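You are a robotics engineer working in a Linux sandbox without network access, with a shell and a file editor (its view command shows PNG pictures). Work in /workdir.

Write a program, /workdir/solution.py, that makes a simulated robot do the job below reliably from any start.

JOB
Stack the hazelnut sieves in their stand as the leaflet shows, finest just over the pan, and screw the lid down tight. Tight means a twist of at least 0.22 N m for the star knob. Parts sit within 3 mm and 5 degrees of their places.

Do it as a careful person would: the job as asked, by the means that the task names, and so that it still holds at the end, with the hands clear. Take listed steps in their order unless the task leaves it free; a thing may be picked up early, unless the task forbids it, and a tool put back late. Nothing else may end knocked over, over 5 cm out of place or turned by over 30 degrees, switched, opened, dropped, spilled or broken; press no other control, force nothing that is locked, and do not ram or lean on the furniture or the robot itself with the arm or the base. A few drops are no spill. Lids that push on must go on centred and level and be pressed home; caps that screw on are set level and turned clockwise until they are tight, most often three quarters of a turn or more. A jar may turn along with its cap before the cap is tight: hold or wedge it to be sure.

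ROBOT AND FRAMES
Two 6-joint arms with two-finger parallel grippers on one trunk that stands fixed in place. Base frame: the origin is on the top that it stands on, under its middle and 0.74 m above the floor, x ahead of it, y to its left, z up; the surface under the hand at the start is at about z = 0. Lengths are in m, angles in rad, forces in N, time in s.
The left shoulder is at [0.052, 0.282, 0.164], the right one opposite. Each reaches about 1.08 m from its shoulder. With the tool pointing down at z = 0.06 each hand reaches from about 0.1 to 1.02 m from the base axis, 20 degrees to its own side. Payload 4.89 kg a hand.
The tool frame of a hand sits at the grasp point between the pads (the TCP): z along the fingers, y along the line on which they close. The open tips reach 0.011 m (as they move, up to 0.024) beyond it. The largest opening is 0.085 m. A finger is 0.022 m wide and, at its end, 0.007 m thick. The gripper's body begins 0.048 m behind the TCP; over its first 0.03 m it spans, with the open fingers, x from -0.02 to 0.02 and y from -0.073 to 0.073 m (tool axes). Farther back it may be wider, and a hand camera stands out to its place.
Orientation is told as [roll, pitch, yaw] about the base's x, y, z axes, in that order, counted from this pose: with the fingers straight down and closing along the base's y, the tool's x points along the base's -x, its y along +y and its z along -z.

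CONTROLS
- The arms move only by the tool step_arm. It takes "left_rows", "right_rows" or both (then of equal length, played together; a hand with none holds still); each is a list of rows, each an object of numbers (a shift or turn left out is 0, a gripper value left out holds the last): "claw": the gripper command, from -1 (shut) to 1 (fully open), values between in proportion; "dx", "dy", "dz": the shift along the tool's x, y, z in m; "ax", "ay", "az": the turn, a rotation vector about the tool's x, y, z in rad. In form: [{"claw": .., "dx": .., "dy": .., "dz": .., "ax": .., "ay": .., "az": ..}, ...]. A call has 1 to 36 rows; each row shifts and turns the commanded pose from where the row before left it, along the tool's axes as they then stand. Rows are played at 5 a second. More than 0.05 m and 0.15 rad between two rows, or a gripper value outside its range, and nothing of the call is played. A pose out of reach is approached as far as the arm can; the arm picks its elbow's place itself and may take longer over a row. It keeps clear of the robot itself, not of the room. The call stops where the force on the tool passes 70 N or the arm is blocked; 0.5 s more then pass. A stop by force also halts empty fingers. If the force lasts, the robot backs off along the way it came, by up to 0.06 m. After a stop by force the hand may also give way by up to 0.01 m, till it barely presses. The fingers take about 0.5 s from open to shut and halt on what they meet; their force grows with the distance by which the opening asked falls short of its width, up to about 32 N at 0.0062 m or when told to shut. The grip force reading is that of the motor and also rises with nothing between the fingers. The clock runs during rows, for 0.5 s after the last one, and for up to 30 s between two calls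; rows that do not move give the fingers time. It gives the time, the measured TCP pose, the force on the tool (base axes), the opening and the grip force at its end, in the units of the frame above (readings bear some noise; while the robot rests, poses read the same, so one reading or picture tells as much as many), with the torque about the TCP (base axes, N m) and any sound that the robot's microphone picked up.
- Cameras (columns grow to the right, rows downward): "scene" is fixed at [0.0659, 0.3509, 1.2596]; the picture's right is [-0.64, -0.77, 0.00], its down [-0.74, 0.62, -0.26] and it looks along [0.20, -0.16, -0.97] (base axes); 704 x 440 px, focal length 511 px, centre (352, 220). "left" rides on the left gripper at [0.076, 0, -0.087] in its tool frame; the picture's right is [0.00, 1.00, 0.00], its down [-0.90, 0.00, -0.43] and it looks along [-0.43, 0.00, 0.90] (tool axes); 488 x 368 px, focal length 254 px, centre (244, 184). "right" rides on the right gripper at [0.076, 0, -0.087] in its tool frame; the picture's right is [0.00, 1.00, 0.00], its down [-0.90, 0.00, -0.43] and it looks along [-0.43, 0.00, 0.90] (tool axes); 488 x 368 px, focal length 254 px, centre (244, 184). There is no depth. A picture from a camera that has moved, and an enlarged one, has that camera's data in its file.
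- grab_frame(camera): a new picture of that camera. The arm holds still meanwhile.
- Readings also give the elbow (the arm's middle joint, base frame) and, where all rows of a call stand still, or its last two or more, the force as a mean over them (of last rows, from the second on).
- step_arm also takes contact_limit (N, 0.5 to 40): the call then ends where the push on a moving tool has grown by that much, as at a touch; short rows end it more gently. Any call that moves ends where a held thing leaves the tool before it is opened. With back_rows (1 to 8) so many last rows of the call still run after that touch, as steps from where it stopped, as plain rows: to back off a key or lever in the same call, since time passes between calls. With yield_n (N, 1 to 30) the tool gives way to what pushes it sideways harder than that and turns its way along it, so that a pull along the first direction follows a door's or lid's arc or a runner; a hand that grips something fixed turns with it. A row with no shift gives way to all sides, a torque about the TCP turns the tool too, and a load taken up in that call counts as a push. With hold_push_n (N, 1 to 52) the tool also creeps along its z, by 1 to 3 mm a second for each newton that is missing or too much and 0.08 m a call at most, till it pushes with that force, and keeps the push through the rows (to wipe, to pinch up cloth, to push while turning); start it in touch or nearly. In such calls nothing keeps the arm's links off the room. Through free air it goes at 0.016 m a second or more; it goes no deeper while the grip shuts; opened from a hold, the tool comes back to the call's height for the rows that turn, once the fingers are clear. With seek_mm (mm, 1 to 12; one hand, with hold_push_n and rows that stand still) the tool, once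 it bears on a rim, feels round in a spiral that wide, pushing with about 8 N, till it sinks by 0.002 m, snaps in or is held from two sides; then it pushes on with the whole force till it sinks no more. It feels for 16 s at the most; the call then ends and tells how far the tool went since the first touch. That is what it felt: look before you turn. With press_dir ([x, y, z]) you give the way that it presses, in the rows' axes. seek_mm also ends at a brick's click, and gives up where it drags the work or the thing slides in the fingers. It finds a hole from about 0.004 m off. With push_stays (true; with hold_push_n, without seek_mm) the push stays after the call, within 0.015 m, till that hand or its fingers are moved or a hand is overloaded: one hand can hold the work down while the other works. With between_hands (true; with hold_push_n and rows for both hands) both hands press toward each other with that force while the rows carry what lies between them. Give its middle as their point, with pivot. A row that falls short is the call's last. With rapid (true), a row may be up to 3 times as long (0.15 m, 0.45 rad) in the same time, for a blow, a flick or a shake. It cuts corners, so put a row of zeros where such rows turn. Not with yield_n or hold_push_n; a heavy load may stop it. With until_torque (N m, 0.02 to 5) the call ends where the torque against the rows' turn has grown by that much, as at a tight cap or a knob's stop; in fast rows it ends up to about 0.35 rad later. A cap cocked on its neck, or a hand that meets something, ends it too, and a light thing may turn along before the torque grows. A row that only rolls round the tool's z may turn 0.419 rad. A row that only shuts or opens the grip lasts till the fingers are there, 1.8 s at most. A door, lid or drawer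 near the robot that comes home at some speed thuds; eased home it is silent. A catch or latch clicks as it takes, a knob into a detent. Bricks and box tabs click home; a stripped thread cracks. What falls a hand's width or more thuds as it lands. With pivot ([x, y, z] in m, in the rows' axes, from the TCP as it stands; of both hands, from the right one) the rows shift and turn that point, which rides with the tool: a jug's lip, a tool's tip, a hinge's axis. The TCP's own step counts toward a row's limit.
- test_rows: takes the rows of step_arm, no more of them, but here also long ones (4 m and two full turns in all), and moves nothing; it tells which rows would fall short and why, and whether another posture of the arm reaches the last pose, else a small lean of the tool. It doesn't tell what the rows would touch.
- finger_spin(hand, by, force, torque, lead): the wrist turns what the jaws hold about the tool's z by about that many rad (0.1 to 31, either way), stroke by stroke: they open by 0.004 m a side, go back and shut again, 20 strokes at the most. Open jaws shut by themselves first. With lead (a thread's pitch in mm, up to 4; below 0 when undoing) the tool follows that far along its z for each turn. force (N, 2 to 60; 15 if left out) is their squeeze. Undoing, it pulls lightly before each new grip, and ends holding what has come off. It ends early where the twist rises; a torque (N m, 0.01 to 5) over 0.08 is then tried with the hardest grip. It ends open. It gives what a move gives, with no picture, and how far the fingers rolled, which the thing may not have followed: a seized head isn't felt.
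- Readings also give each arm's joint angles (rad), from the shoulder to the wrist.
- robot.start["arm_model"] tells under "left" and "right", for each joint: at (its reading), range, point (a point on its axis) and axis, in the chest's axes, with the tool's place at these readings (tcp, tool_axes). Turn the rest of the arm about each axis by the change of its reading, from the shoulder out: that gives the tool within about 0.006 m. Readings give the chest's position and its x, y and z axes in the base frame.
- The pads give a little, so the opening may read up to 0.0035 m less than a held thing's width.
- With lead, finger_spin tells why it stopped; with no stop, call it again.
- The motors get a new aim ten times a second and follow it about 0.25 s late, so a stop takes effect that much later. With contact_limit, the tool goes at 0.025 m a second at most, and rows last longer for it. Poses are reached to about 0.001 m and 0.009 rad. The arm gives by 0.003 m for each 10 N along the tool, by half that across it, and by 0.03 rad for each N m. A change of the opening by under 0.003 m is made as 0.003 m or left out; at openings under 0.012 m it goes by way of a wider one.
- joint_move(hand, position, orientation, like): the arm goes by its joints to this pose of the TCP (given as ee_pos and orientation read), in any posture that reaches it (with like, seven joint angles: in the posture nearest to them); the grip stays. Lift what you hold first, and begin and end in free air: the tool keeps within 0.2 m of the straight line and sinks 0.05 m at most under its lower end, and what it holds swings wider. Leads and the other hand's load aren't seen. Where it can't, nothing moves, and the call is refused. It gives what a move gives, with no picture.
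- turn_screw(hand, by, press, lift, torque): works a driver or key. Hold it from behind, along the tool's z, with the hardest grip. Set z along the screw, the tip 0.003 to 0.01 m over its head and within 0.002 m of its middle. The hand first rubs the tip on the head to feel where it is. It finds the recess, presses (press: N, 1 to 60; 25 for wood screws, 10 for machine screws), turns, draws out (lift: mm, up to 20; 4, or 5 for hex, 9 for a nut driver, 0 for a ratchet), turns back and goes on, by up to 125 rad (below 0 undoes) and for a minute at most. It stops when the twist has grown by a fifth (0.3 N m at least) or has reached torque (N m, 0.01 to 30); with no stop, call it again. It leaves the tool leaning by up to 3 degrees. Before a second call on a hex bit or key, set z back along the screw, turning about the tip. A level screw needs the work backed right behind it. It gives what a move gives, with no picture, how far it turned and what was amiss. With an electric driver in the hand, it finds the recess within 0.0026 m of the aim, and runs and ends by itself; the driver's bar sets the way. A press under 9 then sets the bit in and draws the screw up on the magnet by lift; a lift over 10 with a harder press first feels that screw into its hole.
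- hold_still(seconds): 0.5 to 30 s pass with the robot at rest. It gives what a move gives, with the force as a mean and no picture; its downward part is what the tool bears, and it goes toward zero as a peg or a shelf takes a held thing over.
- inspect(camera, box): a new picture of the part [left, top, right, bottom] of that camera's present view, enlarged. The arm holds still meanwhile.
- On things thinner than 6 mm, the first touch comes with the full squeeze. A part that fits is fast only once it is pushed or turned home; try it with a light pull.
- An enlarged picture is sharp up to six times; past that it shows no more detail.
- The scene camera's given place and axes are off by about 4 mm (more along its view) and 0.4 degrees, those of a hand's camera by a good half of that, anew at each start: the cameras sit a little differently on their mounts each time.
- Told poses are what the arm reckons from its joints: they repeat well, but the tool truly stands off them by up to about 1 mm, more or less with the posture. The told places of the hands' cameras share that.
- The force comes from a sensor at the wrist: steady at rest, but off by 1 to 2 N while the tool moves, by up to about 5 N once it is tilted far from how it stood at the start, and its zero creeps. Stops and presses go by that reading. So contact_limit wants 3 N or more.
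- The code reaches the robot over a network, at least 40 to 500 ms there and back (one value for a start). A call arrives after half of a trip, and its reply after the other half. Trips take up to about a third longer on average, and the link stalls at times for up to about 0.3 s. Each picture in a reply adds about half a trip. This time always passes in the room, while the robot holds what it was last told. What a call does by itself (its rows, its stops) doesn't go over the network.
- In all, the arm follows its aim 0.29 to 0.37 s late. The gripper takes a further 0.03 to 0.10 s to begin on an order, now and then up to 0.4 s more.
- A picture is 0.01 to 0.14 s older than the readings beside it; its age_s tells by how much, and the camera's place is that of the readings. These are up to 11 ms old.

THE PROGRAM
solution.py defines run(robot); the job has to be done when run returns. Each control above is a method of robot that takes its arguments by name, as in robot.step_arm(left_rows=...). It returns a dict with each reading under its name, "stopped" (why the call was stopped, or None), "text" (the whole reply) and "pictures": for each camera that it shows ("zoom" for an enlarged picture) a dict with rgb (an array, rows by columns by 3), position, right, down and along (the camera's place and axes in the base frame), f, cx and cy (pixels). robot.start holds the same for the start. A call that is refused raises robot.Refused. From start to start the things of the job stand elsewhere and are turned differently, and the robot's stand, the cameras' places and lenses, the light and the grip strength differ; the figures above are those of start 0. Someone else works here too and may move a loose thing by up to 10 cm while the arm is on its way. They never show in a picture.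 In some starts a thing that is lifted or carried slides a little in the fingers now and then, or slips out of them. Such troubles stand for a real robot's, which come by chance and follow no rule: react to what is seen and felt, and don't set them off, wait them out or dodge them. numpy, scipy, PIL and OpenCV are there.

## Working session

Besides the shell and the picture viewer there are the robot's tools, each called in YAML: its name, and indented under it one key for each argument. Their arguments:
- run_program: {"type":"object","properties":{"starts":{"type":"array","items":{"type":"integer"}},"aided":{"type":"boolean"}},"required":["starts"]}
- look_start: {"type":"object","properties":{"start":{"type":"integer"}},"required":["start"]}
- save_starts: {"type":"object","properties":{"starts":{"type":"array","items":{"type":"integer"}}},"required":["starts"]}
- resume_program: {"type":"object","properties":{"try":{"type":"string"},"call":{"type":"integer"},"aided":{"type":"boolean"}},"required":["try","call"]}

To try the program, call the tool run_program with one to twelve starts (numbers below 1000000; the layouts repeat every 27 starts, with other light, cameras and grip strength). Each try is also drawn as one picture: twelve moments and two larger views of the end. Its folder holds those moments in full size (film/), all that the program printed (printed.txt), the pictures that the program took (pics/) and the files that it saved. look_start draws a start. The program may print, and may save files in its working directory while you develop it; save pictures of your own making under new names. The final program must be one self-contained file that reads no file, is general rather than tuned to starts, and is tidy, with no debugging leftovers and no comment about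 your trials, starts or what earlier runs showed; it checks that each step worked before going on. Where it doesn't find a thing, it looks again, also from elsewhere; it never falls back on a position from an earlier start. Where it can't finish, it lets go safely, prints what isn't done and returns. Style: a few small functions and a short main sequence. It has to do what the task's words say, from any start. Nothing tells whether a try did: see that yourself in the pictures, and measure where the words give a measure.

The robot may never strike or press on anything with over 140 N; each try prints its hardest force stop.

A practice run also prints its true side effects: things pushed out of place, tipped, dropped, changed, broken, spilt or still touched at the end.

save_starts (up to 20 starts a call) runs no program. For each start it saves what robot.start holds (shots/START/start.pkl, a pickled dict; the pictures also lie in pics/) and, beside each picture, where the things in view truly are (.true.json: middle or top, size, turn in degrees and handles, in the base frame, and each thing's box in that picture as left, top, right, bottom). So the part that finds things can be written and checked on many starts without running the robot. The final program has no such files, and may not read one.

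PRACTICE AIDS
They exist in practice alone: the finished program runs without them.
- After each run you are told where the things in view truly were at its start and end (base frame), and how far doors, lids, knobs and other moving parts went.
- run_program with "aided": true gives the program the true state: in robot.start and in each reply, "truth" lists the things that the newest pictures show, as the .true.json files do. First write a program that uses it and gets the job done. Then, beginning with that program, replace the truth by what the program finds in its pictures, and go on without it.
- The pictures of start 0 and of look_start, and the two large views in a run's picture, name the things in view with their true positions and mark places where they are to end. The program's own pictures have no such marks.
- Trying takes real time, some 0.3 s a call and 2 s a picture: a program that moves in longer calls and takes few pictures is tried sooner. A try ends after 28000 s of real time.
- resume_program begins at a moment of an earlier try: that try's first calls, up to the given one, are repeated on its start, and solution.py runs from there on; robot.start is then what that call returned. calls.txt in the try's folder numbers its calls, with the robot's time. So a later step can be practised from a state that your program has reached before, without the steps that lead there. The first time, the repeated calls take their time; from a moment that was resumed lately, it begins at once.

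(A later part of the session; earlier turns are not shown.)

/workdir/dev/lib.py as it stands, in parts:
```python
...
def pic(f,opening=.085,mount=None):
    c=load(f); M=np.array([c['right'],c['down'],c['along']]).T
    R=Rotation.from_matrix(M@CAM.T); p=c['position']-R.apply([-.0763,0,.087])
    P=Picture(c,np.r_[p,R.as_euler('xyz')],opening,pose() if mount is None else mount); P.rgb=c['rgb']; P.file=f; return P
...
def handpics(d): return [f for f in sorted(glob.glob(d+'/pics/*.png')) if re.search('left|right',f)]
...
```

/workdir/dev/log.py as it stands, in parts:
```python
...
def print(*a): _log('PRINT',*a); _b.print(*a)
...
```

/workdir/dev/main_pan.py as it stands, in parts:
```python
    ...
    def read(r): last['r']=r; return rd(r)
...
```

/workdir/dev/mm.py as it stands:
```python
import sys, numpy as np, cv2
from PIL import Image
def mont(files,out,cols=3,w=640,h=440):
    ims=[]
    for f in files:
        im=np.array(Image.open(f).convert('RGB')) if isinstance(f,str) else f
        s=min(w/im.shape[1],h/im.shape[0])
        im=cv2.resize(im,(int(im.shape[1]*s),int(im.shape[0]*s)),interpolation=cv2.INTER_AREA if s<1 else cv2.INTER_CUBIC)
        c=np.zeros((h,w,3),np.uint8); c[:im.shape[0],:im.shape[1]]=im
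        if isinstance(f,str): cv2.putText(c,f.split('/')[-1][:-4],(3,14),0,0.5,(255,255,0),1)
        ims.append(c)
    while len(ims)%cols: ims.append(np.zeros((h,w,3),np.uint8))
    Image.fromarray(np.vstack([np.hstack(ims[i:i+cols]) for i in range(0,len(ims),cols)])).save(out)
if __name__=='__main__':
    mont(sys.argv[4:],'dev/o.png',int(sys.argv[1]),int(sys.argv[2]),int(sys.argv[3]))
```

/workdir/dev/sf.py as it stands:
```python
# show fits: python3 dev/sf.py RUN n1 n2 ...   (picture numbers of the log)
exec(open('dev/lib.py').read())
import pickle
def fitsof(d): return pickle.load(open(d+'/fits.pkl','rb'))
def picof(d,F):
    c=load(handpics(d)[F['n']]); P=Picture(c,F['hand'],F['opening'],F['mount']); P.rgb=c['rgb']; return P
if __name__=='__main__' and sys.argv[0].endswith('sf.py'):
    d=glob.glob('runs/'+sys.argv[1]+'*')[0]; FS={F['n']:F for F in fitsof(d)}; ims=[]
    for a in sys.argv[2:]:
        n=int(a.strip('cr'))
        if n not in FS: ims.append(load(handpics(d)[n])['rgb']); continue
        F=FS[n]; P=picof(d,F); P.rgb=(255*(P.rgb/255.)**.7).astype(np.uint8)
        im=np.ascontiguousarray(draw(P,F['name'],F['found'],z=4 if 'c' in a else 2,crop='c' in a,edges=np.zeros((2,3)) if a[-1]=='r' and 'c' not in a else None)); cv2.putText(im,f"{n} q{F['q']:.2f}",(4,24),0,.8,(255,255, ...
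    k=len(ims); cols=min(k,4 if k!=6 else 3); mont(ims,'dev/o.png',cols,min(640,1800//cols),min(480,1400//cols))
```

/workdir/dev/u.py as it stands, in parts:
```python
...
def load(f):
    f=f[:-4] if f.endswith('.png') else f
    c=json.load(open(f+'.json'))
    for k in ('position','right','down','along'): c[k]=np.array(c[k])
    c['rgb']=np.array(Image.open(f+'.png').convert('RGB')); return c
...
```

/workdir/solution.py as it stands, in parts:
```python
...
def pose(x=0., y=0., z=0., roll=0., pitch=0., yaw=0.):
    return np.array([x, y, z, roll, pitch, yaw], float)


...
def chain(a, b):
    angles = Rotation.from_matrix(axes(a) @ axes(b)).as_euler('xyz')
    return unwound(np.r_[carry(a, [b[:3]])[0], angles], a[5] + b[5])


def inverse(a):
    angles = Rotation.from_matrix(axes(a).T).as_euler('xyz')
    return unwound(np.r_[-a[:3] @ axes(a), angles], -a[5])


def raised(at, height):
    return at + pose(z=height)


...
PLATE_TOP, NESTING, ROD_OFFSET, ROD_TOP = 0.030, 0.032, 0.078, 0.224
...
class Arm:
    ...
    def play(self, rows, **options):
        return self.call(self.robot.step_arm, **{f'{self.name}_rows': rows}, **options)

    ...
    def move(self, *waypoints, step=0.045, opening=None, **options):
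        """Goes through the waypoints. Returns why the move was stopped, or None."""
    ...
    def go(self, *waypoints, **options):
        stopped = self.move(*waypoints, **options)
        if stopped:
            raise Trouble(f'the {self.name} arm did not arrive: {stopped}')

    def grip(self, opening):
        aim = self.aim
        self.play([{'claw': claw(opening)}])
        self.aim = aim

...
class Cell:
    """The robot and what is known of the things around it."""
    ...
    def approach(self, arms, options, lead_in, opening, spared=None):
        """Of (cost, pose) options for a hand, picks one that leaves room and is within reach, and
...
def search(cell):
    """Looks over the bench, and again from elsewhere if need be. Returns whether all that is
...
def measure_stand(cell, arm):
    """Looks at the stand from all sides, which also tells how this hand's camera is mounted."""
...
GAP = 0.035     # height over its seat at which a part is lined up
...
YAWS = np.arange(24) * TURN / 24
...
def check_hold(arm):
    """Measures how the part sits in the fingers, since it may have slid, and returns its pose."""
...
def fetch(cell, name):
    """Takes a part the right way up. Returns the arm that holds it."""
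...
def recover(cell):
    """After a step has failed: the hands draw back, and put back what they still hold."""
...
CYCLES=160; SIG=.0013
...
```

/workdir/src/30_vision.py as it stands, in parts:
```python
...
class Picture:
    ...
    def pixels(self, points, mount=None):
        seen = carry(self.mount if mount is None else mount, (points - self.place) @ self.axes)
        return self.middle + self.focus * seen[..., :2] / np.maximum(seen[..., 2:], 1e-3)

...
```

View /workdir/dev/o.png

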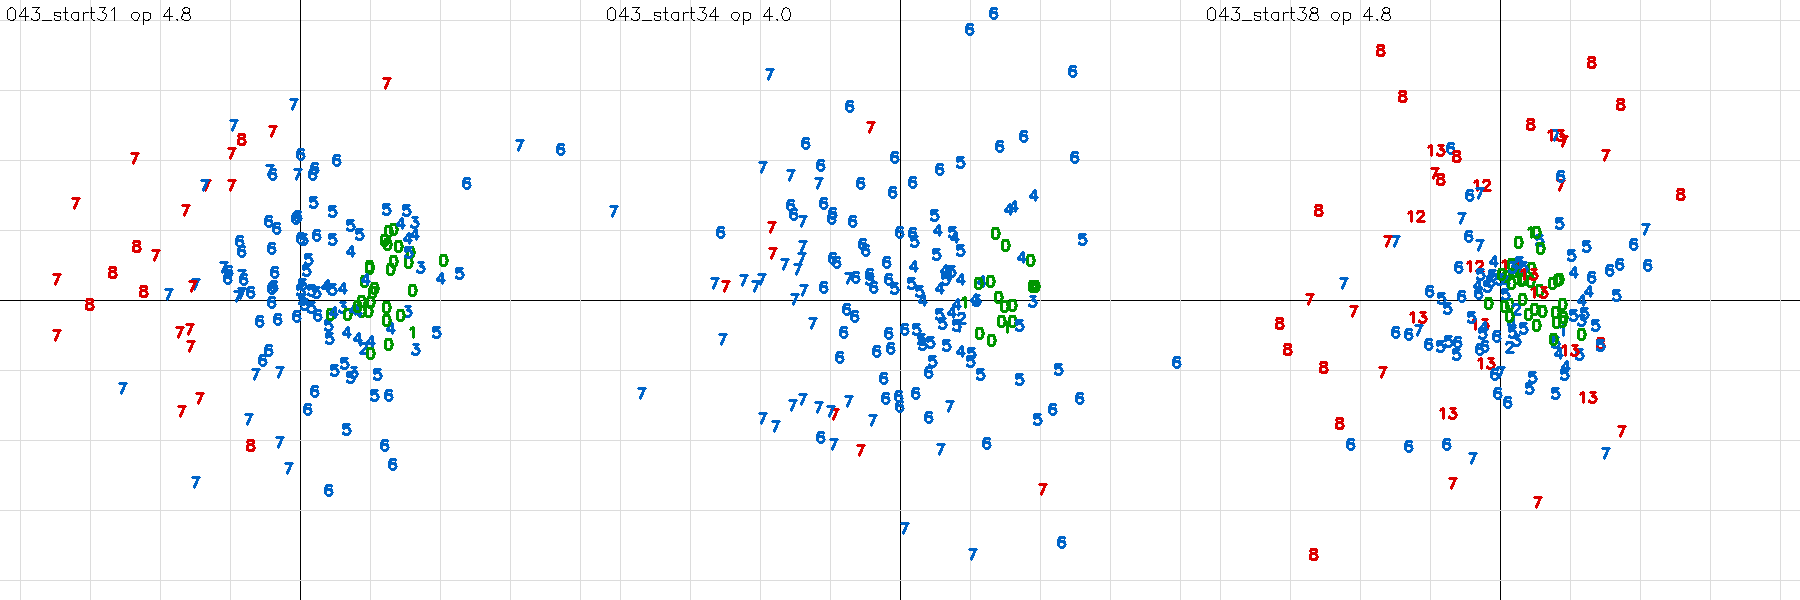

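```bash
cd /workdir; grep -n -v "fit#" runs/039_start124/log.txt | tail -50 | cut -c1-260; echo; tail -25 runs/039_start140/log.txt | cut -c1-220; cat dev/t22.py; cat dev/lib.py; cat dev/ed.py
```

```text
134: 437.8 PRINT Trouble with the knob: it is not where it was.
135: 443.2     left {'contact_limit': 20} -> [ 0.5471  0.554   0.0899 -0.002   0.6    -1.453 ] op 0.0653 F [ 0.4  1.2 -0.6]   
136: 462.1 parts False {'knob': [[0.416, -0.122, 0.0]]}
137: 476.1 parts False {'knob': [[0.416, -0.122, 0.0]]}
138: 493.0 parts False {'knob': [[0.416, -0.122, 0.0]]}
139: 499.3 approach right [ 0.3308 -0.1583  0.2415  0.      0.      1.5724]
142: 499.3 PRINT Trouble with the knob: no hand has room to get there.
143: 517.5 parts False {'knob': [[0.252, 0.59, 0.0]]}
144: 531.2 parts False {'knob': [[0.08, -0.334, 0.0]]}
145: 549.8 parts False {'knob': [[0.288, 0.59, 0.0]]}
146: 555.9 approach right [ 0.3308 -0.1583  0.2415  0.      0.     -1.5692]
149: 564.8 approach left [0.288  0.59   0.028  0.     0.     1.0472]
153: 564.8 PRINT Trouble with the knob: it is not where it was.
154: 604.7 parts False {'knob': [[0.032, -0.55, 0.0]]}
155: 619.9 parts False {'knob': [[0.084, -0.334, 0.0]]}
156: 636.9 parts False {'knob': [[0.368, 0.59, 0.0]]}
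157: 643.1 approach right [ 0.3308 -0.1583  0.2415  0.      0.     -1.5692]
160: 651.4 approach left [ 0.3667  0.5878  0.0285  0.     -0.2     1.0472]
164: 651.4 identified knob [ 0.369   0.5883  0.0074  0.8477 -0.4101  3.4795] tilt 0.92 17.2 s
165: 671.1 approach left [ 0.369   0.5976  0.03   -0.     -0.2     1.5704]
166: 674.6     left {'contact_limit': 8} -> [ 0.3691  0.5976  0.0302 -0.001  -0.203   1.571 ] op 0.0551 F [ 0.6 -0.2 -0.2]   
168: 676.3 PRINT Trouble with the knob: the fingers missed it.
169: 681.0     left {'contact_limit': 20} -> [ 0.369   0.5831  0.0985  0.     -0.203   1.571 ] op 0.0299 F [ 0.5  0.3 -0.7]   
170: 699.0 parts False {'knob': [[0.396, 0.59, 0.0]]}
171: 712.9 parts False {'knob': [[0.396, 0.59, 0.0]]}
172: 731.7 parts False {'knob': [[0.072, -0.014, 0.0]]}
173: 738.1 approach right [ 0.3308 -0.1583  0.2415  0.      0.     -1.5692]
176: 738.1 PRINT Trouble with the knob: no hand has room to get there.
177: 757.2 parts False {'knob': [[0.468, 0.59, 0.0]]}
178: 770.9 parts False {'knob': [[0.456, 0.602, 0.0]]}
179: 788.0 parts False {'knob': [[0.34, 0.594, 0.0]]}
180: 793.2 approach right [ 0.3308 -0.1583  0.2415  0.      0.      0.0016]
183: 801.6 approach left [ 0.3425  0.5896  0.0285  0.     -0.4     2.0944]
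187: 801.6 identified knob [0.3407 0.5787 0.0065 0.7999 0.0057 3.145 ] tilt 0.80 16.8 s
188: 820.9 approach left [ 0.3406  0.5868  0.0305  0.     -0.2     1.5797]
189: 824.4     left {'contact_limit': 8} -> [ 0.34    0.5864  0.0301  0.005  -0.203   1.583 ] op 0.0551 F [ 0.4  0.5 -0.1]   
192: 824.4 PRINT Trouble with the knob: it is not where it was.
193: 829.6     left {'contact_limit': 20} -> [ 0.3403  0.5727  0.0986  0.005  -0.203   1.583 ] op 0.0653 F [ 0.4  0.2 -0.8]   
194: 846.2 parts False {'knob': [[0.032, -0.546, 0.0]]}
195: 859.8 parts False {'knob': [[0.08, -0.334, 0.0]]}
196: 876.9 parts False {'knob': [[0.428, 0.602, 0.0]]}
197: 882.0 approach right [ 0.3308 -0.1583  0.2415  0.      0.      0.0016]
200: 889.2 approach left [ 0.4267  0.5971  0.0285 -0.     -0.4     1.309 ]
204: 889.2 identified knob [ 0.429   0.5998  0.0059  0.706  -0.1249  3.3698] tilt 0.72 16.1 s
205: 907.6 approach left [ 0.4286  0.6045  0.0308  0.     -0.4     1.6539]
206: 911.1     left {'contact_limit': 8} -> [ 0.4289  0.6052  0.0306  0.     -0.398   1.655 ] op 0.0551 F [ 0.6 -0.1 -0.8]   
208: 912.9 PRINT Trouble with the knob: the fingers missed it.
209: 912.9 PRINT Not done: the knob is not in its place. Not in the stand: knob. The lid is not known to be tight.
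210: 917.5     left {'contact_limit': 20} -> [ 0.4312  0.5772  0.0961 -0.001  -0.4     1.655 ] op 0.0299 F [ 0.6  0.5 -0.5]   
211: 922.6 END

 385.1   fit#83 check_hold<fetch knob q 0.89 [ 0.4197 -0.2555  0.0695  0.002  -0.      0.3623] d [ -0.2  -0.1  -0.   -0.   -0.  105.1] op 0.0319
 389.5 approach right [ 0.38    0.0422  0.2415  0.     -0.0002  0.678 ]
 390.5   fit#84 check_hold<put knob q 0.89 [ 0.379   0.0419  0.2484 -0.002  -0.0002  0.7965] d [ -0.1   0.   -0.1   0.   -0.2 112.3] op 0.0319
 394.4     right {'contact_limit': 4} -> [ 0.3796  0.0423  0.2528 -0.002   0.      0.674 ] op 0.0319 F [-0.3 -0.9 -0.2]   
 397.8     right {'contact_limit': 3} -> [0.3802 0.0422 0.2412 0.     0.     0.674 ] op 0.0319 F [ 0.7 -0.8  0.2] stopped in row 14 (right hand): the force on the tool change  
 406.4     right {'hold_push_n': 6, 'seek_mm': 3, 'press_dir': [0.0, -0.0, 1.0]} -> [0.3802 0.0422 0.2411 0.     0.002  0.644 ] op 0.0315 F [ 0.5 -0.9  0.9] stopped in row 8 (right hand): it sank and bears again, or i  
 406.4   fit#85 check_hold<put knob q 0.92 [0.3796 0.0418 0.2135 0.0002 0.0019 0.7592] d [  0.1  -0.2   0.2   0.2  -0.1 112.9] op 0.0315
 409.4   fit#86 in_place<bring knob q 0.85 [ 0.3794  0.0417  0.2135 -0.0005 -0.0005 -0.3083] d [   0.1   -0.     0.    -0.5   -0.5 -308.3] op 0.0557
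 468.9     right {'hand': 'right', 'by': 15.0, 'force': 15, 'torque': 0.35, 'lead': 1.25} -> [ 0.38    0.1985  0.2384  0.01   -0.007  -1.523 ] op 0.0500 F [ 0.1 -0.5 -0.5]   14.992
 529.9     right {'hand': 'right', 'by': 15.0, 'force': 15, 'torque': 0.35, 'lead': 1.25} -> [ 0.3798  0.0428  0.2397  0.012   0.011  -1.707 ] op 0.0485 F [ 0.6 -0.5 -0.8]   14.992
 593.0     right {'hand': 'right', 'by': 15.0, 'force': 15, 'torque': 0.35, 'lead': 1.25} -> [ 0.379   0.1974  0.2356  0.      0.007  -1.536 ] op 0.0503 F [-0.1 -0.7 -0.5]   14.992
 654.3     right {'hand': 'right', 'by': 15.0, 'force': 15, 'torque': 0.35, 'lead': 1.25} -> [ 0.3802  0.0413  0.2357 -0.011   0.004  -1.709 ] op 0.0485 F [ 0.2 -0.6 -0.7]   14.992
 679.6     right {'hand': 'right', 'by': 3.0, 'force': 15, 'torque': 0.35, 'lead': 1.25} -> [ 0.3793  0.1984  0.2344 -0.012  -0.009  -0.004 ] op 0.0496 F [ 0.5 -0.7 -0.4]   3.002
 701.2     right {'hand': 'right', 'by': 3.0, 'force': 15, 'torque': 0.35, 'lead': 1.25} -> [ 0.38    0.0423  0.2354 -0.016   0.003  -0.178 ] op 0.0485 F [ 0.2 -0.4 -0.2]   3.002
 723.6     right {'hand': 'right', 'by': 3.0, 'force': 15, 'torque': 0.35, 'lead': 1.25} -> [ 0.3802  0.1977  0.2348  0.017   0.006  -0.007 ] op 0.0496 F [ 0.6 -0.4 -0.4]   3.002
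 745.3     right {'hand': 'right', 'by': 3.0, 'force': 15, 'torque': 0.35, 'lead': 1.25} -> [ 0.3802  0.0422  0.2348  0.      0.     -0.181 ] op 0.0488 F [ 0.3  0.2 -0.6]   3.002
 767.4     right {'hand': 'right', 'by': 3.0, 'force': 15, 'torque': 0.35, 'lead': 1.25} -> [ 0.3798  0.1985  0.2331 -0.005   0.005  -0.763 ] op 0.0471 F [ 0.  -0.4 -0.7] the twist at the wrist rose to the torque asked f
 789.6     right {'hand': 'right', 'by': 3.0, 'force': 15, 'torque': 0.35, 'lead': 1.25} -> [ 0.3799  0.042   0.2354  0.      0.     -0.485 ] op 0.0496 F [ 0.1 -0.3 -0.2] the twist at the wrist rose to the torque asked f
 807.5     right {'hand': 'right', 'by': 3.0, 'force': 15, 'torque': 0.35, 'lead': 1.25} -> [ 0.3799  0.1979  0.2359  0.002  -0.002   0.758 ] op 0.0488 F [ 0.  -0.9 -0.1] the twist at the wrist rose to the torque asked f
 826.0     right {'hand': 'right', 'by': 3.0, 'force': 15, 'torque': 0.35, 'lead': 1.25} -> [0.3794 0.0417 0.2355 0.     0.002  0.264 ] op 0.0507 F [ 0.2 -0.5 -0.5] the twist at the wrist rose to the torque asked for  0.
 834.0 approach left [ 0.3793  0.1977  0.244   0.      0.     -1.0472]
 834.0   fit#87 in_place<check_knobs knob q 0.52 [ 0.3793  0.1984  0.206   0.0004 -0.      0.0589] d [ 1.  -0.2  0.   0.4 -0.  55.3] op 0.0557
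 834.0   fit#87 in_place<check_knobs knob q 0.54 [ 0.3792  0.1984  0.2062 -0.0005  0.0042  0.0584] d [ 0.9 -0.2  0.2 -0.5  4.2 54.9] op 0.0557
 834.0 PRINT Not done: a knob is tight but does not seem to be down on the lid. Not in the stand: nothing. The lid is not known to be tight.
 837.6 END
exec(open('dev/sf.py').read().split("if __name__")[0])
for f in ('40_arm','50_cell','60_survey','70_handling'): exec(open(f'src/{f}.py').read())
class Rb: pass
def cellof(s,d):
    r=Rb(); r.start=pickle.load(open(f'shots/{s%27}/start.pkl','rb')); c=Cell(r)
    note_fixtures(c,[pic(f) for f in handpics(d)[2:6]]); return c
if sys.argv[0].endswith('t22.py'):
  for s in (56,57,83,67):
    c=cellof(s,f'runs/028_start{s}'); print(s,np.round(c.walls,3),c.stand)
  c=cellof(56,'runs/028_start56'); a=c.arms[1]; h=pose(0.5285,-0.2943,0.0636,0.007,0.989,-0.011)[None]
  for n,b in zip(('trunk','fore','wrist','tip'),a.limbs(h,.055)): print(n); print(b[0].round(3)[[0,len(b[0])//2,-1]] if n!='wrist' else b[0].round(3))
  print(c.clearance(a,h,.055))
  ims=[]
  for s,k in ((56,(.463,-.322)),(57,(.347,-.491)),(83,(.468,-.395)),(67,(.473,-.34))):
    d=f'runs/028_start{s}'; fs=handpics(d); fs=fs[-4:] if s==56 else fs[-7:-3]
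    for f in fs:
        P=pic(f); u,v=P.pixels(np.array([[*k,.012]]))[0]; w=16
        if w<u<488-w and w<v<368-w:
            L,seen=P.from_above(.014); m=likeness(L,seen,marks('knob',0)); near=np.linalg.norm(GRID-k,axis=2)<.02
            print(s,f[-14:],'like %.2f'%m[near].max(),'free',P.free[int(v),int(u)],[(round(float(l),2),a[:2].round(2).tolist()) for l,a in sightings(P,'knob')])
            sl=np.s_[int(v)-w:int(v)+w,int(u)-w:int(u)+w]; ims+=[P.rgb[sl],np.uint8(np.dstack([P.colours['grey'][sl]*P.free[sl]]*3)*255)]
  mont(ims,'dev/o.png',8,160,160)
import glob,json,re,sys,time,os,numpy as np,cv2
sys.path.insert(0,'dev');from u import load,save
from mm import mont
for f in ('00_head','10_geometry','20_parts','30_vision'): exec(open(f'src/{f}.py').read())
LAY=json.load(open('dev/layouts.json'))
np.set_printoptions(precision=4,suppress=True,linewidth=170)
CAM=np.array([[0,1,0],[.9035,0,.4286],[.4286,0,-.9035]]).T
def pic(f,opening=.085,mount=None):
    c=load(f); M=np.array([c['right'],c['down'],c['along']]).T
    R=Rotation.from_matrix(M@CAM.T); p=c['position']-R.apply([-.0763,0,.087])
    P=Picture(c,np.r_[p,R.as_euler('xyz')],opening,pose() if mount is None else mount); P.rgb=c['rgb']; P.file=f; return P
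def startof(f): return int(re.search(r'(?:start|shots/)(\d+)',f).group(1))
def truth(s,name):
    k={'pan':'sieve pan','lid':'sieve lid','knob':'star knob'}.get(name,name+' sieve')
    return [t for t in LAY[str(s%27)] if t['name']==k]
def handpics(d): return [f for f in sorted(glob.glob(d+'/pics/*.png')) if re.search('left|right',f)]
def draw(P,name,at,z=2,crop=False,edges=None):
    im=cv2.resize(P.rgb,None,fx=z,fy=z,interpolation=cv2.INTER_CUBIC); e=SHAPES[name].edges(carry(inverse(at),[P.place])[0]) if edges is None else edges; e=e[:len(e)//2]
    uv=(P.pixels(carry(at,e))+.5)*z-.5
    for u,v in uv.clip(-1e4,1e4): cv2.circle(im,(int(u*16),int(v*16)),14,(255,0,255),-1,cv2.LINE_AA,4)
    if crop:
        a=np.maximum(uv.min(0)-12*z,0).astype(int);b=(uv.max(0)+12*z).astype(int);im=im[a[1]:b[1],a[0]:b[0]]
    return im
def handof(P):
    R=Rotation.from_matrix(P.axes@CAM.T); return np.r_[P.place-R.apply([-.0763,0,.087]),R.as_euler('xyz')]
def sub(p,*pairs):
    s=open(p).read()
    for a,b in pairs:
        assert s.count(a)==1,(p,a,s.count(a))
        s=s.replace(a,b)
    open(p,'w').write(s)
def cut(p,a,b,new):
    s=open(p).read(); i=s.index(a); j=s.index(b,i) if b else len(s)
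    open(p,'w').write(s[:i]+new+s[j:])
```

```bash
cd /workdir; sed -n 1,6p runs/039_start124/log.txt | cut -c1-420; sed -n 84,142p runs/039_start124/log.txt | cut -c1-200; python3 -c "
import json
for t in json.load(open('dev/layouts.json'))['16']: print(t)"; cat dev/sf.py; ls runs/039_start124/pics | tail -5
```

```text
  13.5 parts True {'red': [[0.52, -0.098, 0.0]], 'yellow': [[0.392, 0.386, 0.0]], 'green': [[0.072, -0.238, 0.0]], 'blue': [[0.216, 0.134, 0.0]], 'lid': [[0.416, 0.142, 0.524]], 'pan': [[0.4, -0.406, 0.0]], 'knob': [[0.312, -0.266, 0.0], [0.296, -0.202, 0.0]]}
  40.7 calib left [-0.      0.0007 -0.0013 -0.0029 -0.0011  0.0004] [ 0.3303 -0.0806  0.0035]
  72.3 calib right [ 0.     -0.0023  0.0009 -0.0024 -0.0044 -0.0005] [ 0.3307 -0.0803  0.0016]
  80.2 approach right [ 0.4    -0.3475  0.036   0.      0.     -0.    ]
  80.2   fit#14 identify<identify pan q 0.78 [ 0.4019 -0.4017  0.      0.      0.      0.    ] d [1.9 4.3 0.  0.  0.  0. ] op 0.0299
  80.2   fit#14 identify<identify pan q 0.78 [ 0.4019 -0.4017  0.      0.      0.      0.    ] d [1.9 4.3 0.  0.  0.  0. ] op 0.0299
 270.4   fit#57 check_hold<fetch blue q 0.91 [ 0.2096  0.1321  0.0692  0.0068 -0.0099 -0.    ] d [ 1.2 -0.8 -0.5  4.6 -7.8 -0. ] op 0.0049
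 274.4 approach left [ 0.3717 -0.0376  0.1933 -0.0068  0.0002 -0.7835]
 274.4   fit#58 check_hold<put blue q 0.89 [ 0.3308 -0.0807  0.2627 -0.0012 -0.0026  0.    ] d [  1.4  -1.   -0.7   2.4 -11.8   0. ] op 0.0049
 276.2   fit#59 check_hold<put blue q 0.89 [ 0.3302 -0.0803  0.1921 -0.0016  0.0003  0.    ] d [  1.3  -1.   -0.3   3.3 -10.3   0. ] op 0.0049
 280.2     left {'contact_limit': 4} -> [ 0.372  -0.0374  0.2044 -0.009   0.002  -0.787 ] op 0.0049 F [-0.4 -0.2 -1.1]   
 283.6     left {'contact_limit': 3} -> [ 0.3722 -0.0375  0.1934 -0.008   0.     -0.785 ] op 0.0049 F [-0.4  0.2  0.5] stopped in row 14 (left hand): the force on the tool changed  
 283.6   fit#60 check_hold<put blue q 0.86 [ 0.3307 -0.0802  0.1577 -0.002  -0.0015  0.002 ] d [  1.2  -0.6  -0.6   3.6 -10.    0.1] op 0.0049
 286.7   fit#61 in_place<bring blue q 0.96 [ 0.3308 -0.0803  0.1574  0.0001 -0.0022  0.0035] d [ 0.5  0.3 -0.6  0.1 -2.2  0. ] op 0.0299
 291.8 approach left [0.412  0.142  0.044  0.     0.     0.5236]
 291.8   fit#62 identify<identify lid q 0.91 [0.4124 0.1409 0.     0.     0.     0.4653] d [  0.4  -1.1   0.    0.    0.  -58.3] op 0.0499
 291.8 identified lid [0.4124 0.1409 0.     0.     0.     0.4653] tilt 0.00 0.3 s
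 294.0 approach left [0.4124 0.1409 0.044  0.     0.     0.4653]
 297.7     left {'contact_limit': 8} -> [ 0.4116  0.1411  0.0437 -0.005   0.004   0.464 ] op 0.0499 F [ 0.4 -0.5  0. ]   
 297.7   fit#63 take<fetch lid q 0.91 [0.4124 0.1409 0.     0.     0.     0.4653] d [0.1 0.1 0.  0.  0.  0. ] op 0.0499
 299.2   fit#64 check_hold<take lid q 0.90 [ 0.4123  0.1408  0.0001  0.     -0.0011  0.4666] d [-0.  -0.1  0.1  0.  -1.1  1.3] op 0.0249
 301.1   fit#65 check_hold<fetch lid q 0.86 [ 0.4125  0.1408  0.0696  0.01   -0.0068  0.4667] d [ 0.3 -0.3 -0.   0.  -4.8  1.5] op 0.0249
 305.2 approach left [ 0.3297 -0.0795  0.2337 -0.0041  0.0088  0.0007]
 306.2   fit#66 check_hold<put lid q 0.89 [ 0.3311 -0.0807  0.2246 -0.0032  0.0059  0.0048] d [ 0.7 -0.4  0.3 -0.2 -1.1 -1.5] op 0.0249
 310.1     left {'contact_limit': 4} -> [ 0.3294 -0.0795  0.2455  0.     -0.002   0.005 ] op 0.0249 F [-0.3  0.3 -2.5]   
 313.7     left {'contact_limit': 3} -> [ 0.3291 -0.0795  0.2339 -0.003   0.      0.005 ] op 0.0249 F [ 0.   0.4 -1.7] stopped in row 14 (left hand): the force on the tool changed  
 313.7   fit#67 check_hold<put lid q 0.76 [ 0.3304 -0.0807  0.1904  0.0009 -0.0044  0.0066] d [ 0.5 -0.5  0.2 -0.1 -0.4  0.3] op 0.0249
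 316.7   fit#68 in_place<bring lid q 0.84 [ 0.3306 -0.0808  0.19    0.      0.0014  0.0042] d [ 0.4 -0.3  0.   0.   1.4  0.6] op 0.0496
 323.9 approach right [ 0.312  -0.266   0.028   0.      0.      1.0472]
 323.9   fit#69 identify<identify knob q 0.88 [ 0.3089 -0.2632  0.      0.      0.      0.3876] d [ -3.1   2.8   0.    0.    0.  387.6] op 0.0548
 323.9 identified knob [ 0.3089 -0.2632  0.      0.      0.      0.3876] tilt 0.00 0.2 s
 326.2 approach right [ 0.3089 -0.2632  0.028   0.      0.      1.4347]
 330.0     right {'contact_limit': 8} -> [ 0.3088 -0.2642  0.0282  0.002  -0.002   1.438 ] op 0.0548 F [-0.4 -0.4  0. ]   
 330.0   fit#70 take<fetch knob q 0.91 [ 0.3087 -0.2634  0.      0.      0.      0.3876] d [-0.2 -0.2  0.   0.   0.   0. ] op 0.0548
 331.5   fit#71 check_hold<take knob q 0.88 [ 0.3087 -0.2634 -0.0004 -0.0167  0.0095  0.4258] d [ -0.2  -0.3  -0.4 -16.7   9.5  38.3] op 0.0339
 333.1   fit#72 check_hold<fetch knob q 0.95 [ 0.3087 -0.2629  0.0689 -0.0087  0.0076  0.4401] d [ 0.2  0.7 -0.  -5.4  3.4 61.6] op 0.0339
 337.0 approach right [ 0.3289 -0.0035  0.2418  0.0024 -0.0085  0.7287]
 337.9   fit#73 check_hold<put knob q 0.87 [ 0.3315 -0.0026  0.2474  0.0079 -0.0022 -0.3165] d [ 1.3  0.1 -0.  -0.1  0.   4. ] op 0.0339
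 341.6     right {'contact_limit': 4} -> [ 0.3286 -0.003   0.2531 -0.002   0.      0.785 ] op 0.0339 F [-0.3  0.4  0.1]   
 344.9     right {'contact_limit': 3} -> [ 0.3289 -0.0031  0.2416 -0.002   0.      0.785 ] op 0.0339 F [0.  0.  0.6] stopped in row 13 (right hand): the force on the tool change  
 348.9     right {'hold_push_n': 6, 'seek_mm': 3, 'press_dir': [0.0, 0.0, 1.0]} -> [ 0.3289 -0.0032  0.2415  0.     -0.004   0.786 ] op 0.0339 F [-0.3  0.9  0.6] stopped in row 8 (right hand): it sank
 348.9   fit#74 check_hold<put knob q 0.82 [ 0.3303 -0.0025  0.2133  0.0009 -0.0028 -0.2687] d [ 0.6  0.   0.5  0.2 -0.1 -4.3] op 0.0339
 351.7   fit#75 in_place<bring knob q 0.83 [ 0.3307 -0.0023  0.2135 -0.0006  0.0004 -0.2258] d [   0.2   -0.     0.    -0.6    0.4 -227.4] op 0.0548
 351.7 PRINT Trouble with the knob: no hand has room to get there.
 369.4 parts False {'knob': [[0.54, 0.59, 0.0]]}
 383.7 parts False {'knob': [[0.416, -0.122, 0.0]]}
 400.7 parts True {'knob': [[0.54, 0.59, 0.0]]}
 407.4 approach left [ 0.5363  0.5836  0.028   0.     -0.6     1.0472]
 407.4   fit#88 identify<identify knob q 0.16 [ 0.5425  0.6066  0.      0.      0.     -0.0214] d [  2.5  16.6   0.    0.    0.  -21.4] op 0.0551
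 407.4   fit#88 identify<identify knob q 0.16 [ 0.5425  0.6066  0.      0.      0.     -0.022 ] d [  2.5  16.6   0.    0.    0.  -22. ] op 0.0551
 407.4   fit#88 identify<identify knob q 0.22 [ 0.5408  0.6007  0.02    3.1416  0.     -0.0046] d [ 0.8 10.7  0.   0.   0.  -4.6] op 0.0551
 407.4 identified knob [ 0.5425  0.5911  0.0052  0.5928 -0.071   3.3633] tilt 0.60 18.0 s
 434.3 approach left [ 0.5424  0.5922  0.0306  0.      0.6    -1.454 ]
 437.8     left {'contact_limit': 8} -> [ 0.542   0.593   0.0312 -0.002   0.6    -1.453 ] op 0.0551 F [0.3 0.2 0.1]   
 437.8   fit#89 take<fetch knob q 0.08 [ 0.5388  0.5877  0.0052  0.5928 -0.071   3.3633] d [-3.7 -3.5  0.   0.   0.   0. ] op 0.0551
 437.8   fit#89 take<fetch knob q 0.08 [ 0.5482  0.5884  0.0052  0.5928 -0.071   3.3633] d [ 5.7 -2.7  0.   0.   0.   0. ] op 0.0551
 437.8 PRINT Trouble with the knob: it is not where it was.
 443.2     left {'contact_limit': 20} -> [ 0.5471  0.554   0.0899 -0.002   0.6    -1.453 ] op 0.0653 F [ 0.4  1.2 -0.6]   
 462.1 parts False {'knob': [[0.416, -0.122, 0.0]]}
 476.1 parts False {'knob': [[0.416, -0.122, 0.0]]}
 493.0 parts False {'knob': [[0.416, -0.122, 0.0]]}
 499.3 approach right [ 0.3308 -0.1583  0.2415  0.      0.      1.5724]
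 499.3   fit#102 in_place<bring_again knob q 0.45 [ 0.3308 -0.1593  0.2055 -0.0002 -0.     -0.0273] d [  0.   -1.   -8.   -0.2  -0.  -28.9] op 0.0551
 499.3   fit#102 in_place<bring_again knob q 0.47 [ 0.3311 -0.1579  0.2013 -0.0019 -0.0045  0.0504] d [  0.3   0.4 -12.2  -1.9  -4.5  48.8] op 0.0551
 499.3 PRINT Trouble with the knob: no hand has room to get there.
{'name': 'sieve pan', 'centre': [0.401, -0.401, 0.02], 'size': [0.121, 0.121, 0.04], 'yaw': 33.0, 'tilt': 0, 'foot_top_z': [0.0, 0.04]}
{'name': 'red sieve', 'centre': [0.515, -0.101, 0.02], 'size': [0.121, 0.121, 0.04], 'yaw': 149.0, 'tilt': 0, 'foot_top_z': [0.0, 0.04], 'box': [82, 106, 152, 171]}
{'name': 'yellow sieve', 'centre': [0.392, 0.4, 0.02], 'size': [0.121, 0.121, 0.04], 'yaw': 110.0, 'tilt': 0, 'foot_top_z': [0.0, 0.04], 'box': [353, 28, 434, 107]}
{'name': 'green sieve', 'centre': [0.065, -0.242, 0.02], 'size': [0.121, 0.121, 0.04], 'yaw': 52.0, 'tilt': 0, 'foot_top_z': [0.0, 0.04]}
{'name': 'blue sieve', 'centre': [0.209, 0.133, 0.02], 'size': [0.121, 0.121, 0.04], 'yaw': -135.0, 'tilt': 0, 'foot_top_z': [0.0, 0.04]}
{'name': 'sieve lid', 'centre': [0.412, 0.142, 0.019], 'size': [0.184, 0.12, 0.038], 'yaw': 117.0, 'tilt': 0, 'foot_top_z': [0.0, 0.038], 'box': [196, 44, 293, 115]}
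{'name': 'star knob', 'centre': [0.297, -0.2, 0.01], 'size': [0.034, 0.034, 0.02], 'yaw': -172.0, 'tilt': 0, 'foot_top_z': [0.0, 0.02], 'box': [16, 0, 40, 18]}
{'name': 'star knob', 'centre': [0.308, -0.262, 0.01], 'size': [0.034, 0.034, 0.02], 'yaw': -97.0, 'tilt': 0, 'foot_top_z': [0.0, 0.02], 'box': [0, 4, 8, 25]}
{'name': 'leaflet', 'centre': [0.661, 0.252, 0.133], 'size': [0.42, 0.193, 0.265], 'yaw': -90.0, 'tilt': 0, 'foot_top_z': [0.0, 0.265], 'box': [173, 159, 461, 323]}
# show fits: python3 dev/sf.py RUN n1 n2 ...   (picture numbers of the log)
exec(open('dev/lib.py').read())
import pickle
def fitsof(d): return pickle.load(open(d+'/fits.pkl','rb'))
def picof(d,F):
    c=load(handpics(d)[F['n']]); P=Picture(c,F['hand'],F['opening'],F['mount']); P.rgb=c['rgb']; return P
if __name__=='__main__' and sys.argv[0].endswith('sf.py'):
    d=glob.glob('runs/'+sys.argv[1]+'*')[0]; FS={F['n']:F for F in fitsof(d)}; ims=[]
    for a in sys.argv[2:]:
        n=int(a.strip('cr'))
        if n not in FS: ims.append(load(handpics(d)[n])['rgb']); continue
        F=FS[n]; P=picof(d,F); P.rgb=(255*(P.rgb/255.)**.7).astype(np.uint8)
        im=np.ascontiguousarray(draw(P,F['name'],F['found'],z=4 if 'c' in a else 2,crop='c' in a,edges=np.zeros((2,3)) if a[-1]=='r' and 'c' not in a else None)); cv2.putText(im,f"{n} q{F['q']:.2f}",(4,24),0,.8,(255,255,0),2); ims.append(im)
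    k=len(ims); cols=min(k,4 if k!=6 else 3); mont(ims,'dev/o.png',cols,min(640,1800//cols),min(480,1400//cols))
715_right.png
720_left.json
720_left.png
724_left.json
724_left.png
```

View /workdir/runs/039_start124/film.png

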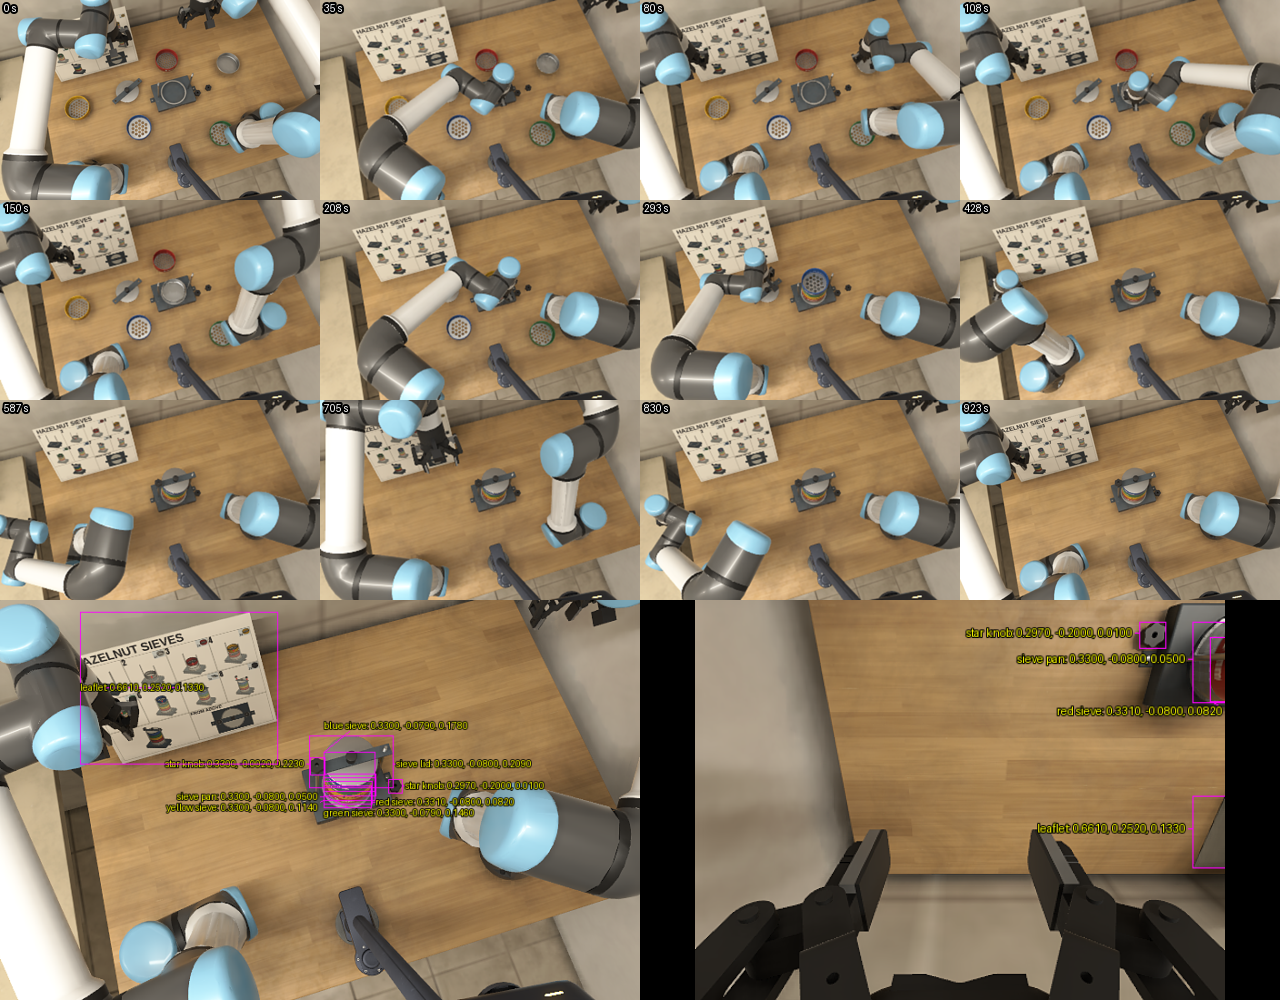

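```bash
cd /workdir; cat > dev/t47.py <<'E'
exec(open('dev/sf.py').read().split("if __name__")[0])
d='runs/039_start124'; fs=handpics(d); ims=[]
for n in list(range(2,14))+[69,70]:
    P=pic(fs[n]); u,v=P.pixels(np.array([[.32,-.185,.015]]))[0]; z=((np.array([.32,-.185,.015])-P.place)@P.axes)[2]; w=int(254*.06/z)
    if 0<u<488 and 0<v<368:
        im=np.pad(P.rgb,((w,w),(w,w),(0,0)))[int(v):int(v)+2*w,int(u):int(u)+2*w]; im=(255*(im/255.)**.6).astype(np.uint8); ims.append(cv2.resize(im,(400,400),interpolation=cv2.INTER_CUBIC)); print(n)
mont(ims,'dev/o.png',4,400,400)
E
python3 dev/t47.py
```

```text
2
3
4
5
6
7
8
9
10
11
12
13
69
70
```

View /workdir/dev/o.png

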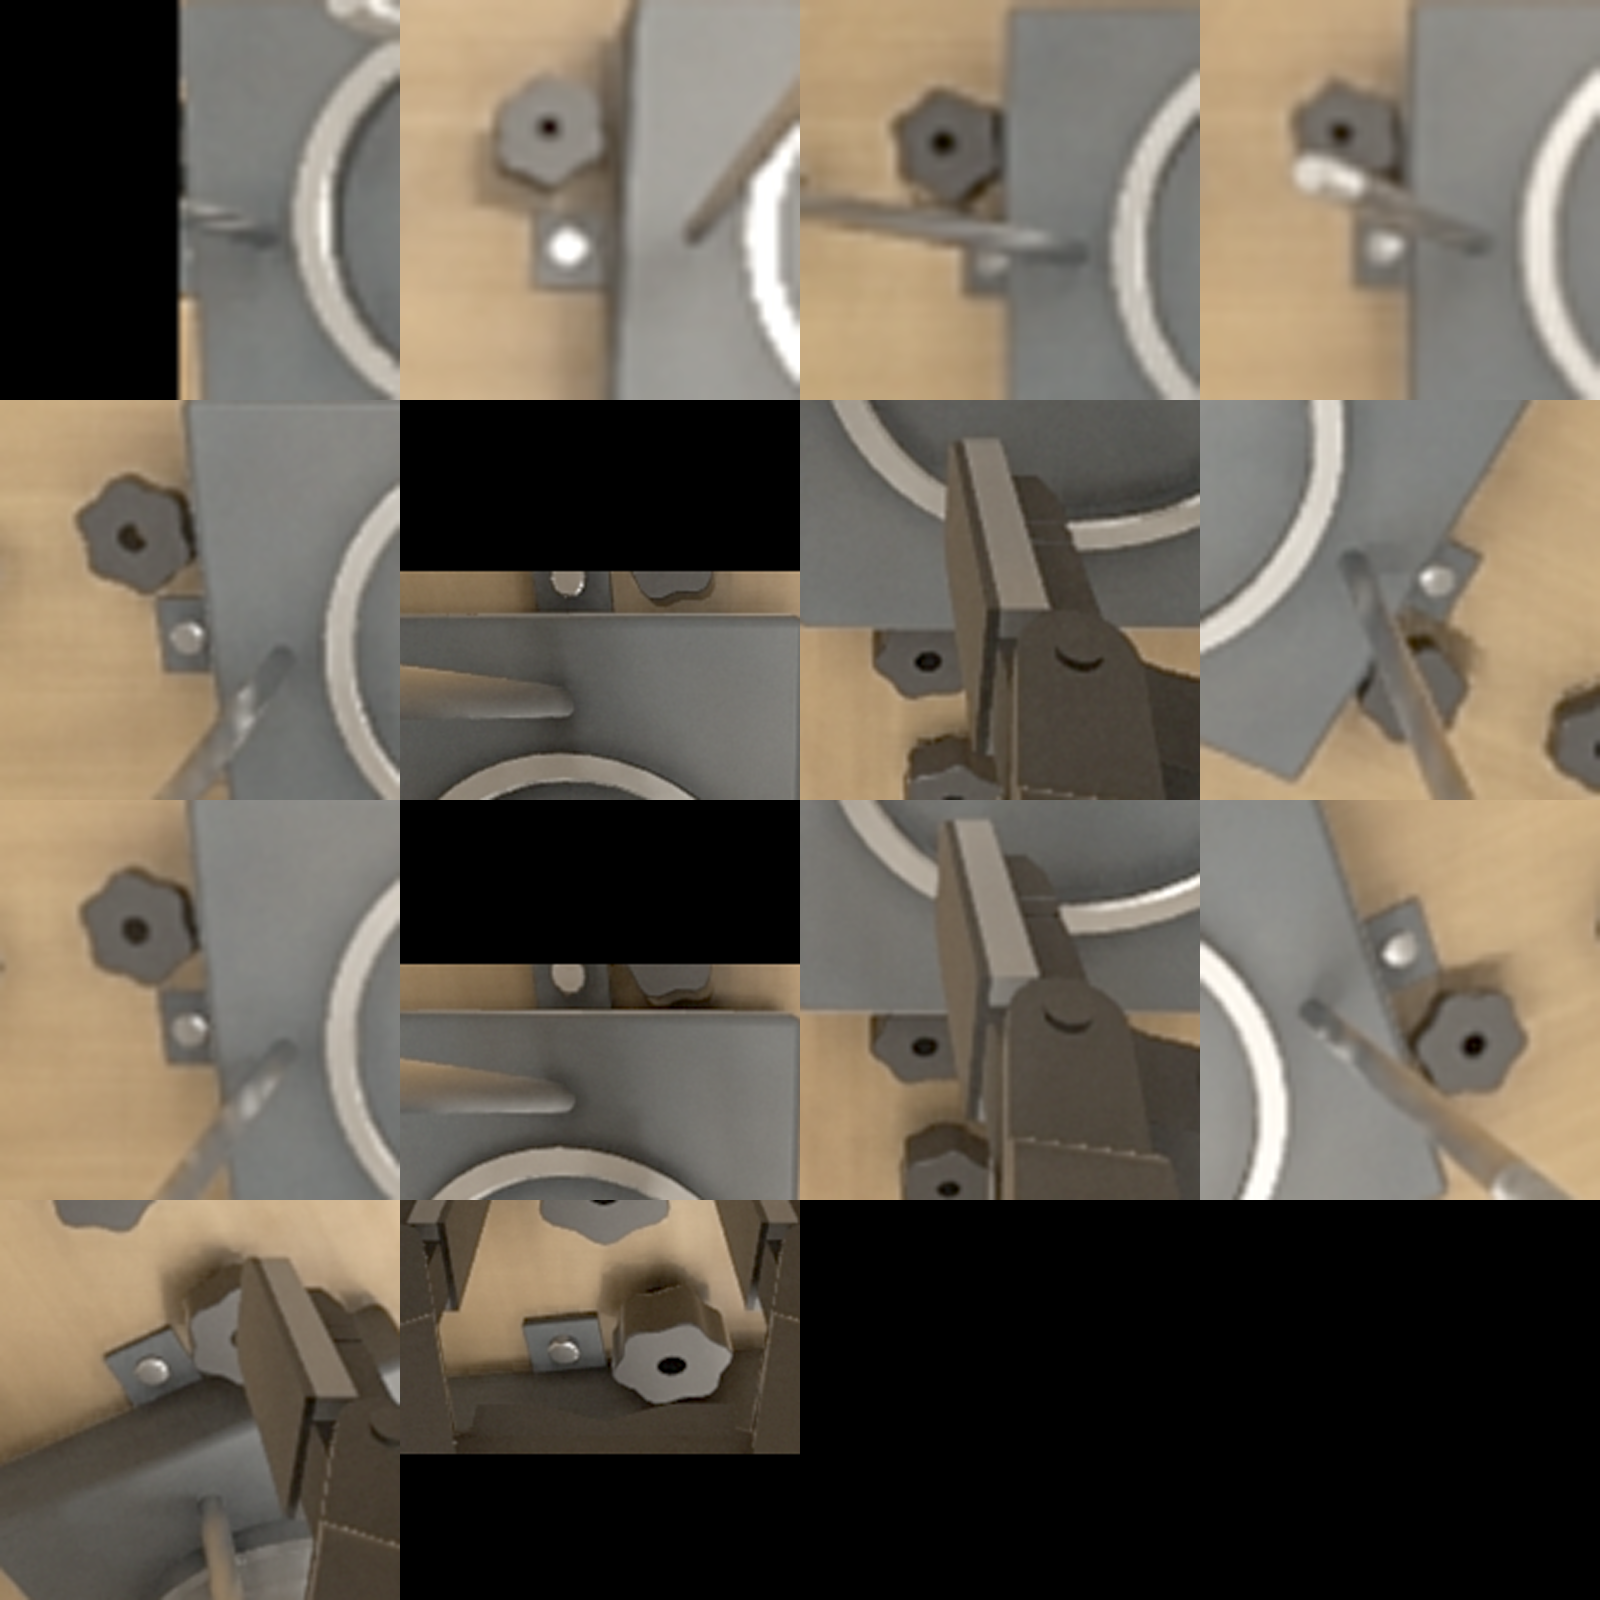

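```bash
cd /workdir; cat > dev/main_pan2.py <<'E'
import warnings; warnings.simplefilter('ignore')
_f=open('log.txt','w')
def P(*a): print(*a,file=_f,flush=True)
np.set_printoptions(precision=4,suppress=True,linewidth=200)
def state(r):
    t={x['name'].replace('sieve','').strip():x for x in r['truth']}
    return [*t['pan']['centre'],t['pan']['yaw'],t['pan']['tilt']] if 'pan' in t else [np.nan]*5
def run(robot):
    rng=np.random.default_rng(int(abs(robot.start['pictures']['scene']['position'][0])*1e6))
    cell=Cell(robot); search(cell)
    for arm in cell.arms: measure_stand(cell,arm)
    for _ in range(3):
        try: arm=fetch(cell,'pan'); break
        except Trouble: recover(cell); search(cell)
    seat=chain(arm.stand,pose(z=PLATE_TOP))
    options=[(0.,chain(seat+pose(yaw=yaw),inverse(arm.held))) for yaw in YAWS]
    _,hand=cell.approach([arm],options,lambda hand:raised(hand,.234),.03,cell.stand)
    seat=chain(hand,arm.held); check_hold(arm)
    arm.go(chain(seat+pose(z=GAP),inverse(arm.held))); check_hold(arm)
    last={}; rd=arm.read
    def read(r): last['r']=r; return rd(r)
    arm.read=read
    P('S',arm.stand.tolist(),seat.tolist(),arm.held.tolist())
    def hand(psi,err,up): return chain(seat+pose(z=up,yaw=psi)+err,inverse(arm.held))
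    for i in range(CYCLES):
        psi=rng.uniform(-.3,.3); err=pose(*rng.normal(0,SIG,2)); push,seek=WAYS[rng.integers(len(WAYS))]
        arm.move(hand(psi,err,.013),step=.005); b=state(last['r']); p0=chain(arm.pose,arm.held)
        st=arm.move(hand(psi,err,-.004),step=.001,contact_limit=3); p=chain(arm.pose,arm.held); t0=last['r']['time']
        r=arm.play([{'dz':0.}]*8,hold_push_n=push,**({'seek_mm':seek} if seek else {'yield_n':1.5})); q=chain(arm.pose,arm.held); c=state(r)
        arm.grip(.03); d=state(last['r'])
        P('C',i,push,seek,'touch',np.round((p-seat)[:3]*1000,1),'after',np.round((q-seat)[:5]*1000,1),'%.0fs'%(r['time']-t0),'F',np.round(r[arm.name+'_contact_force'],1),c,d,(r['stopped'] or '')[30:70])
        if d[4]>1 or abs(d[2]-.05)>.0015: P('BAD'); break
        arm.move(hand(psi,pose(),0)); arm.grip(0); arm.go(hand(psi,pose(),GAP),step=.005); arm.gripped=arm.held; check_hold(arm)
E
(cat src/[0-7]*.py; echo "CYCLES=36; SIG=.001; WAYS=[(6,3),(4,2),(5,0)]"; cat dev/main_pan2.py) > solution.py
```

```text
(no output)
```

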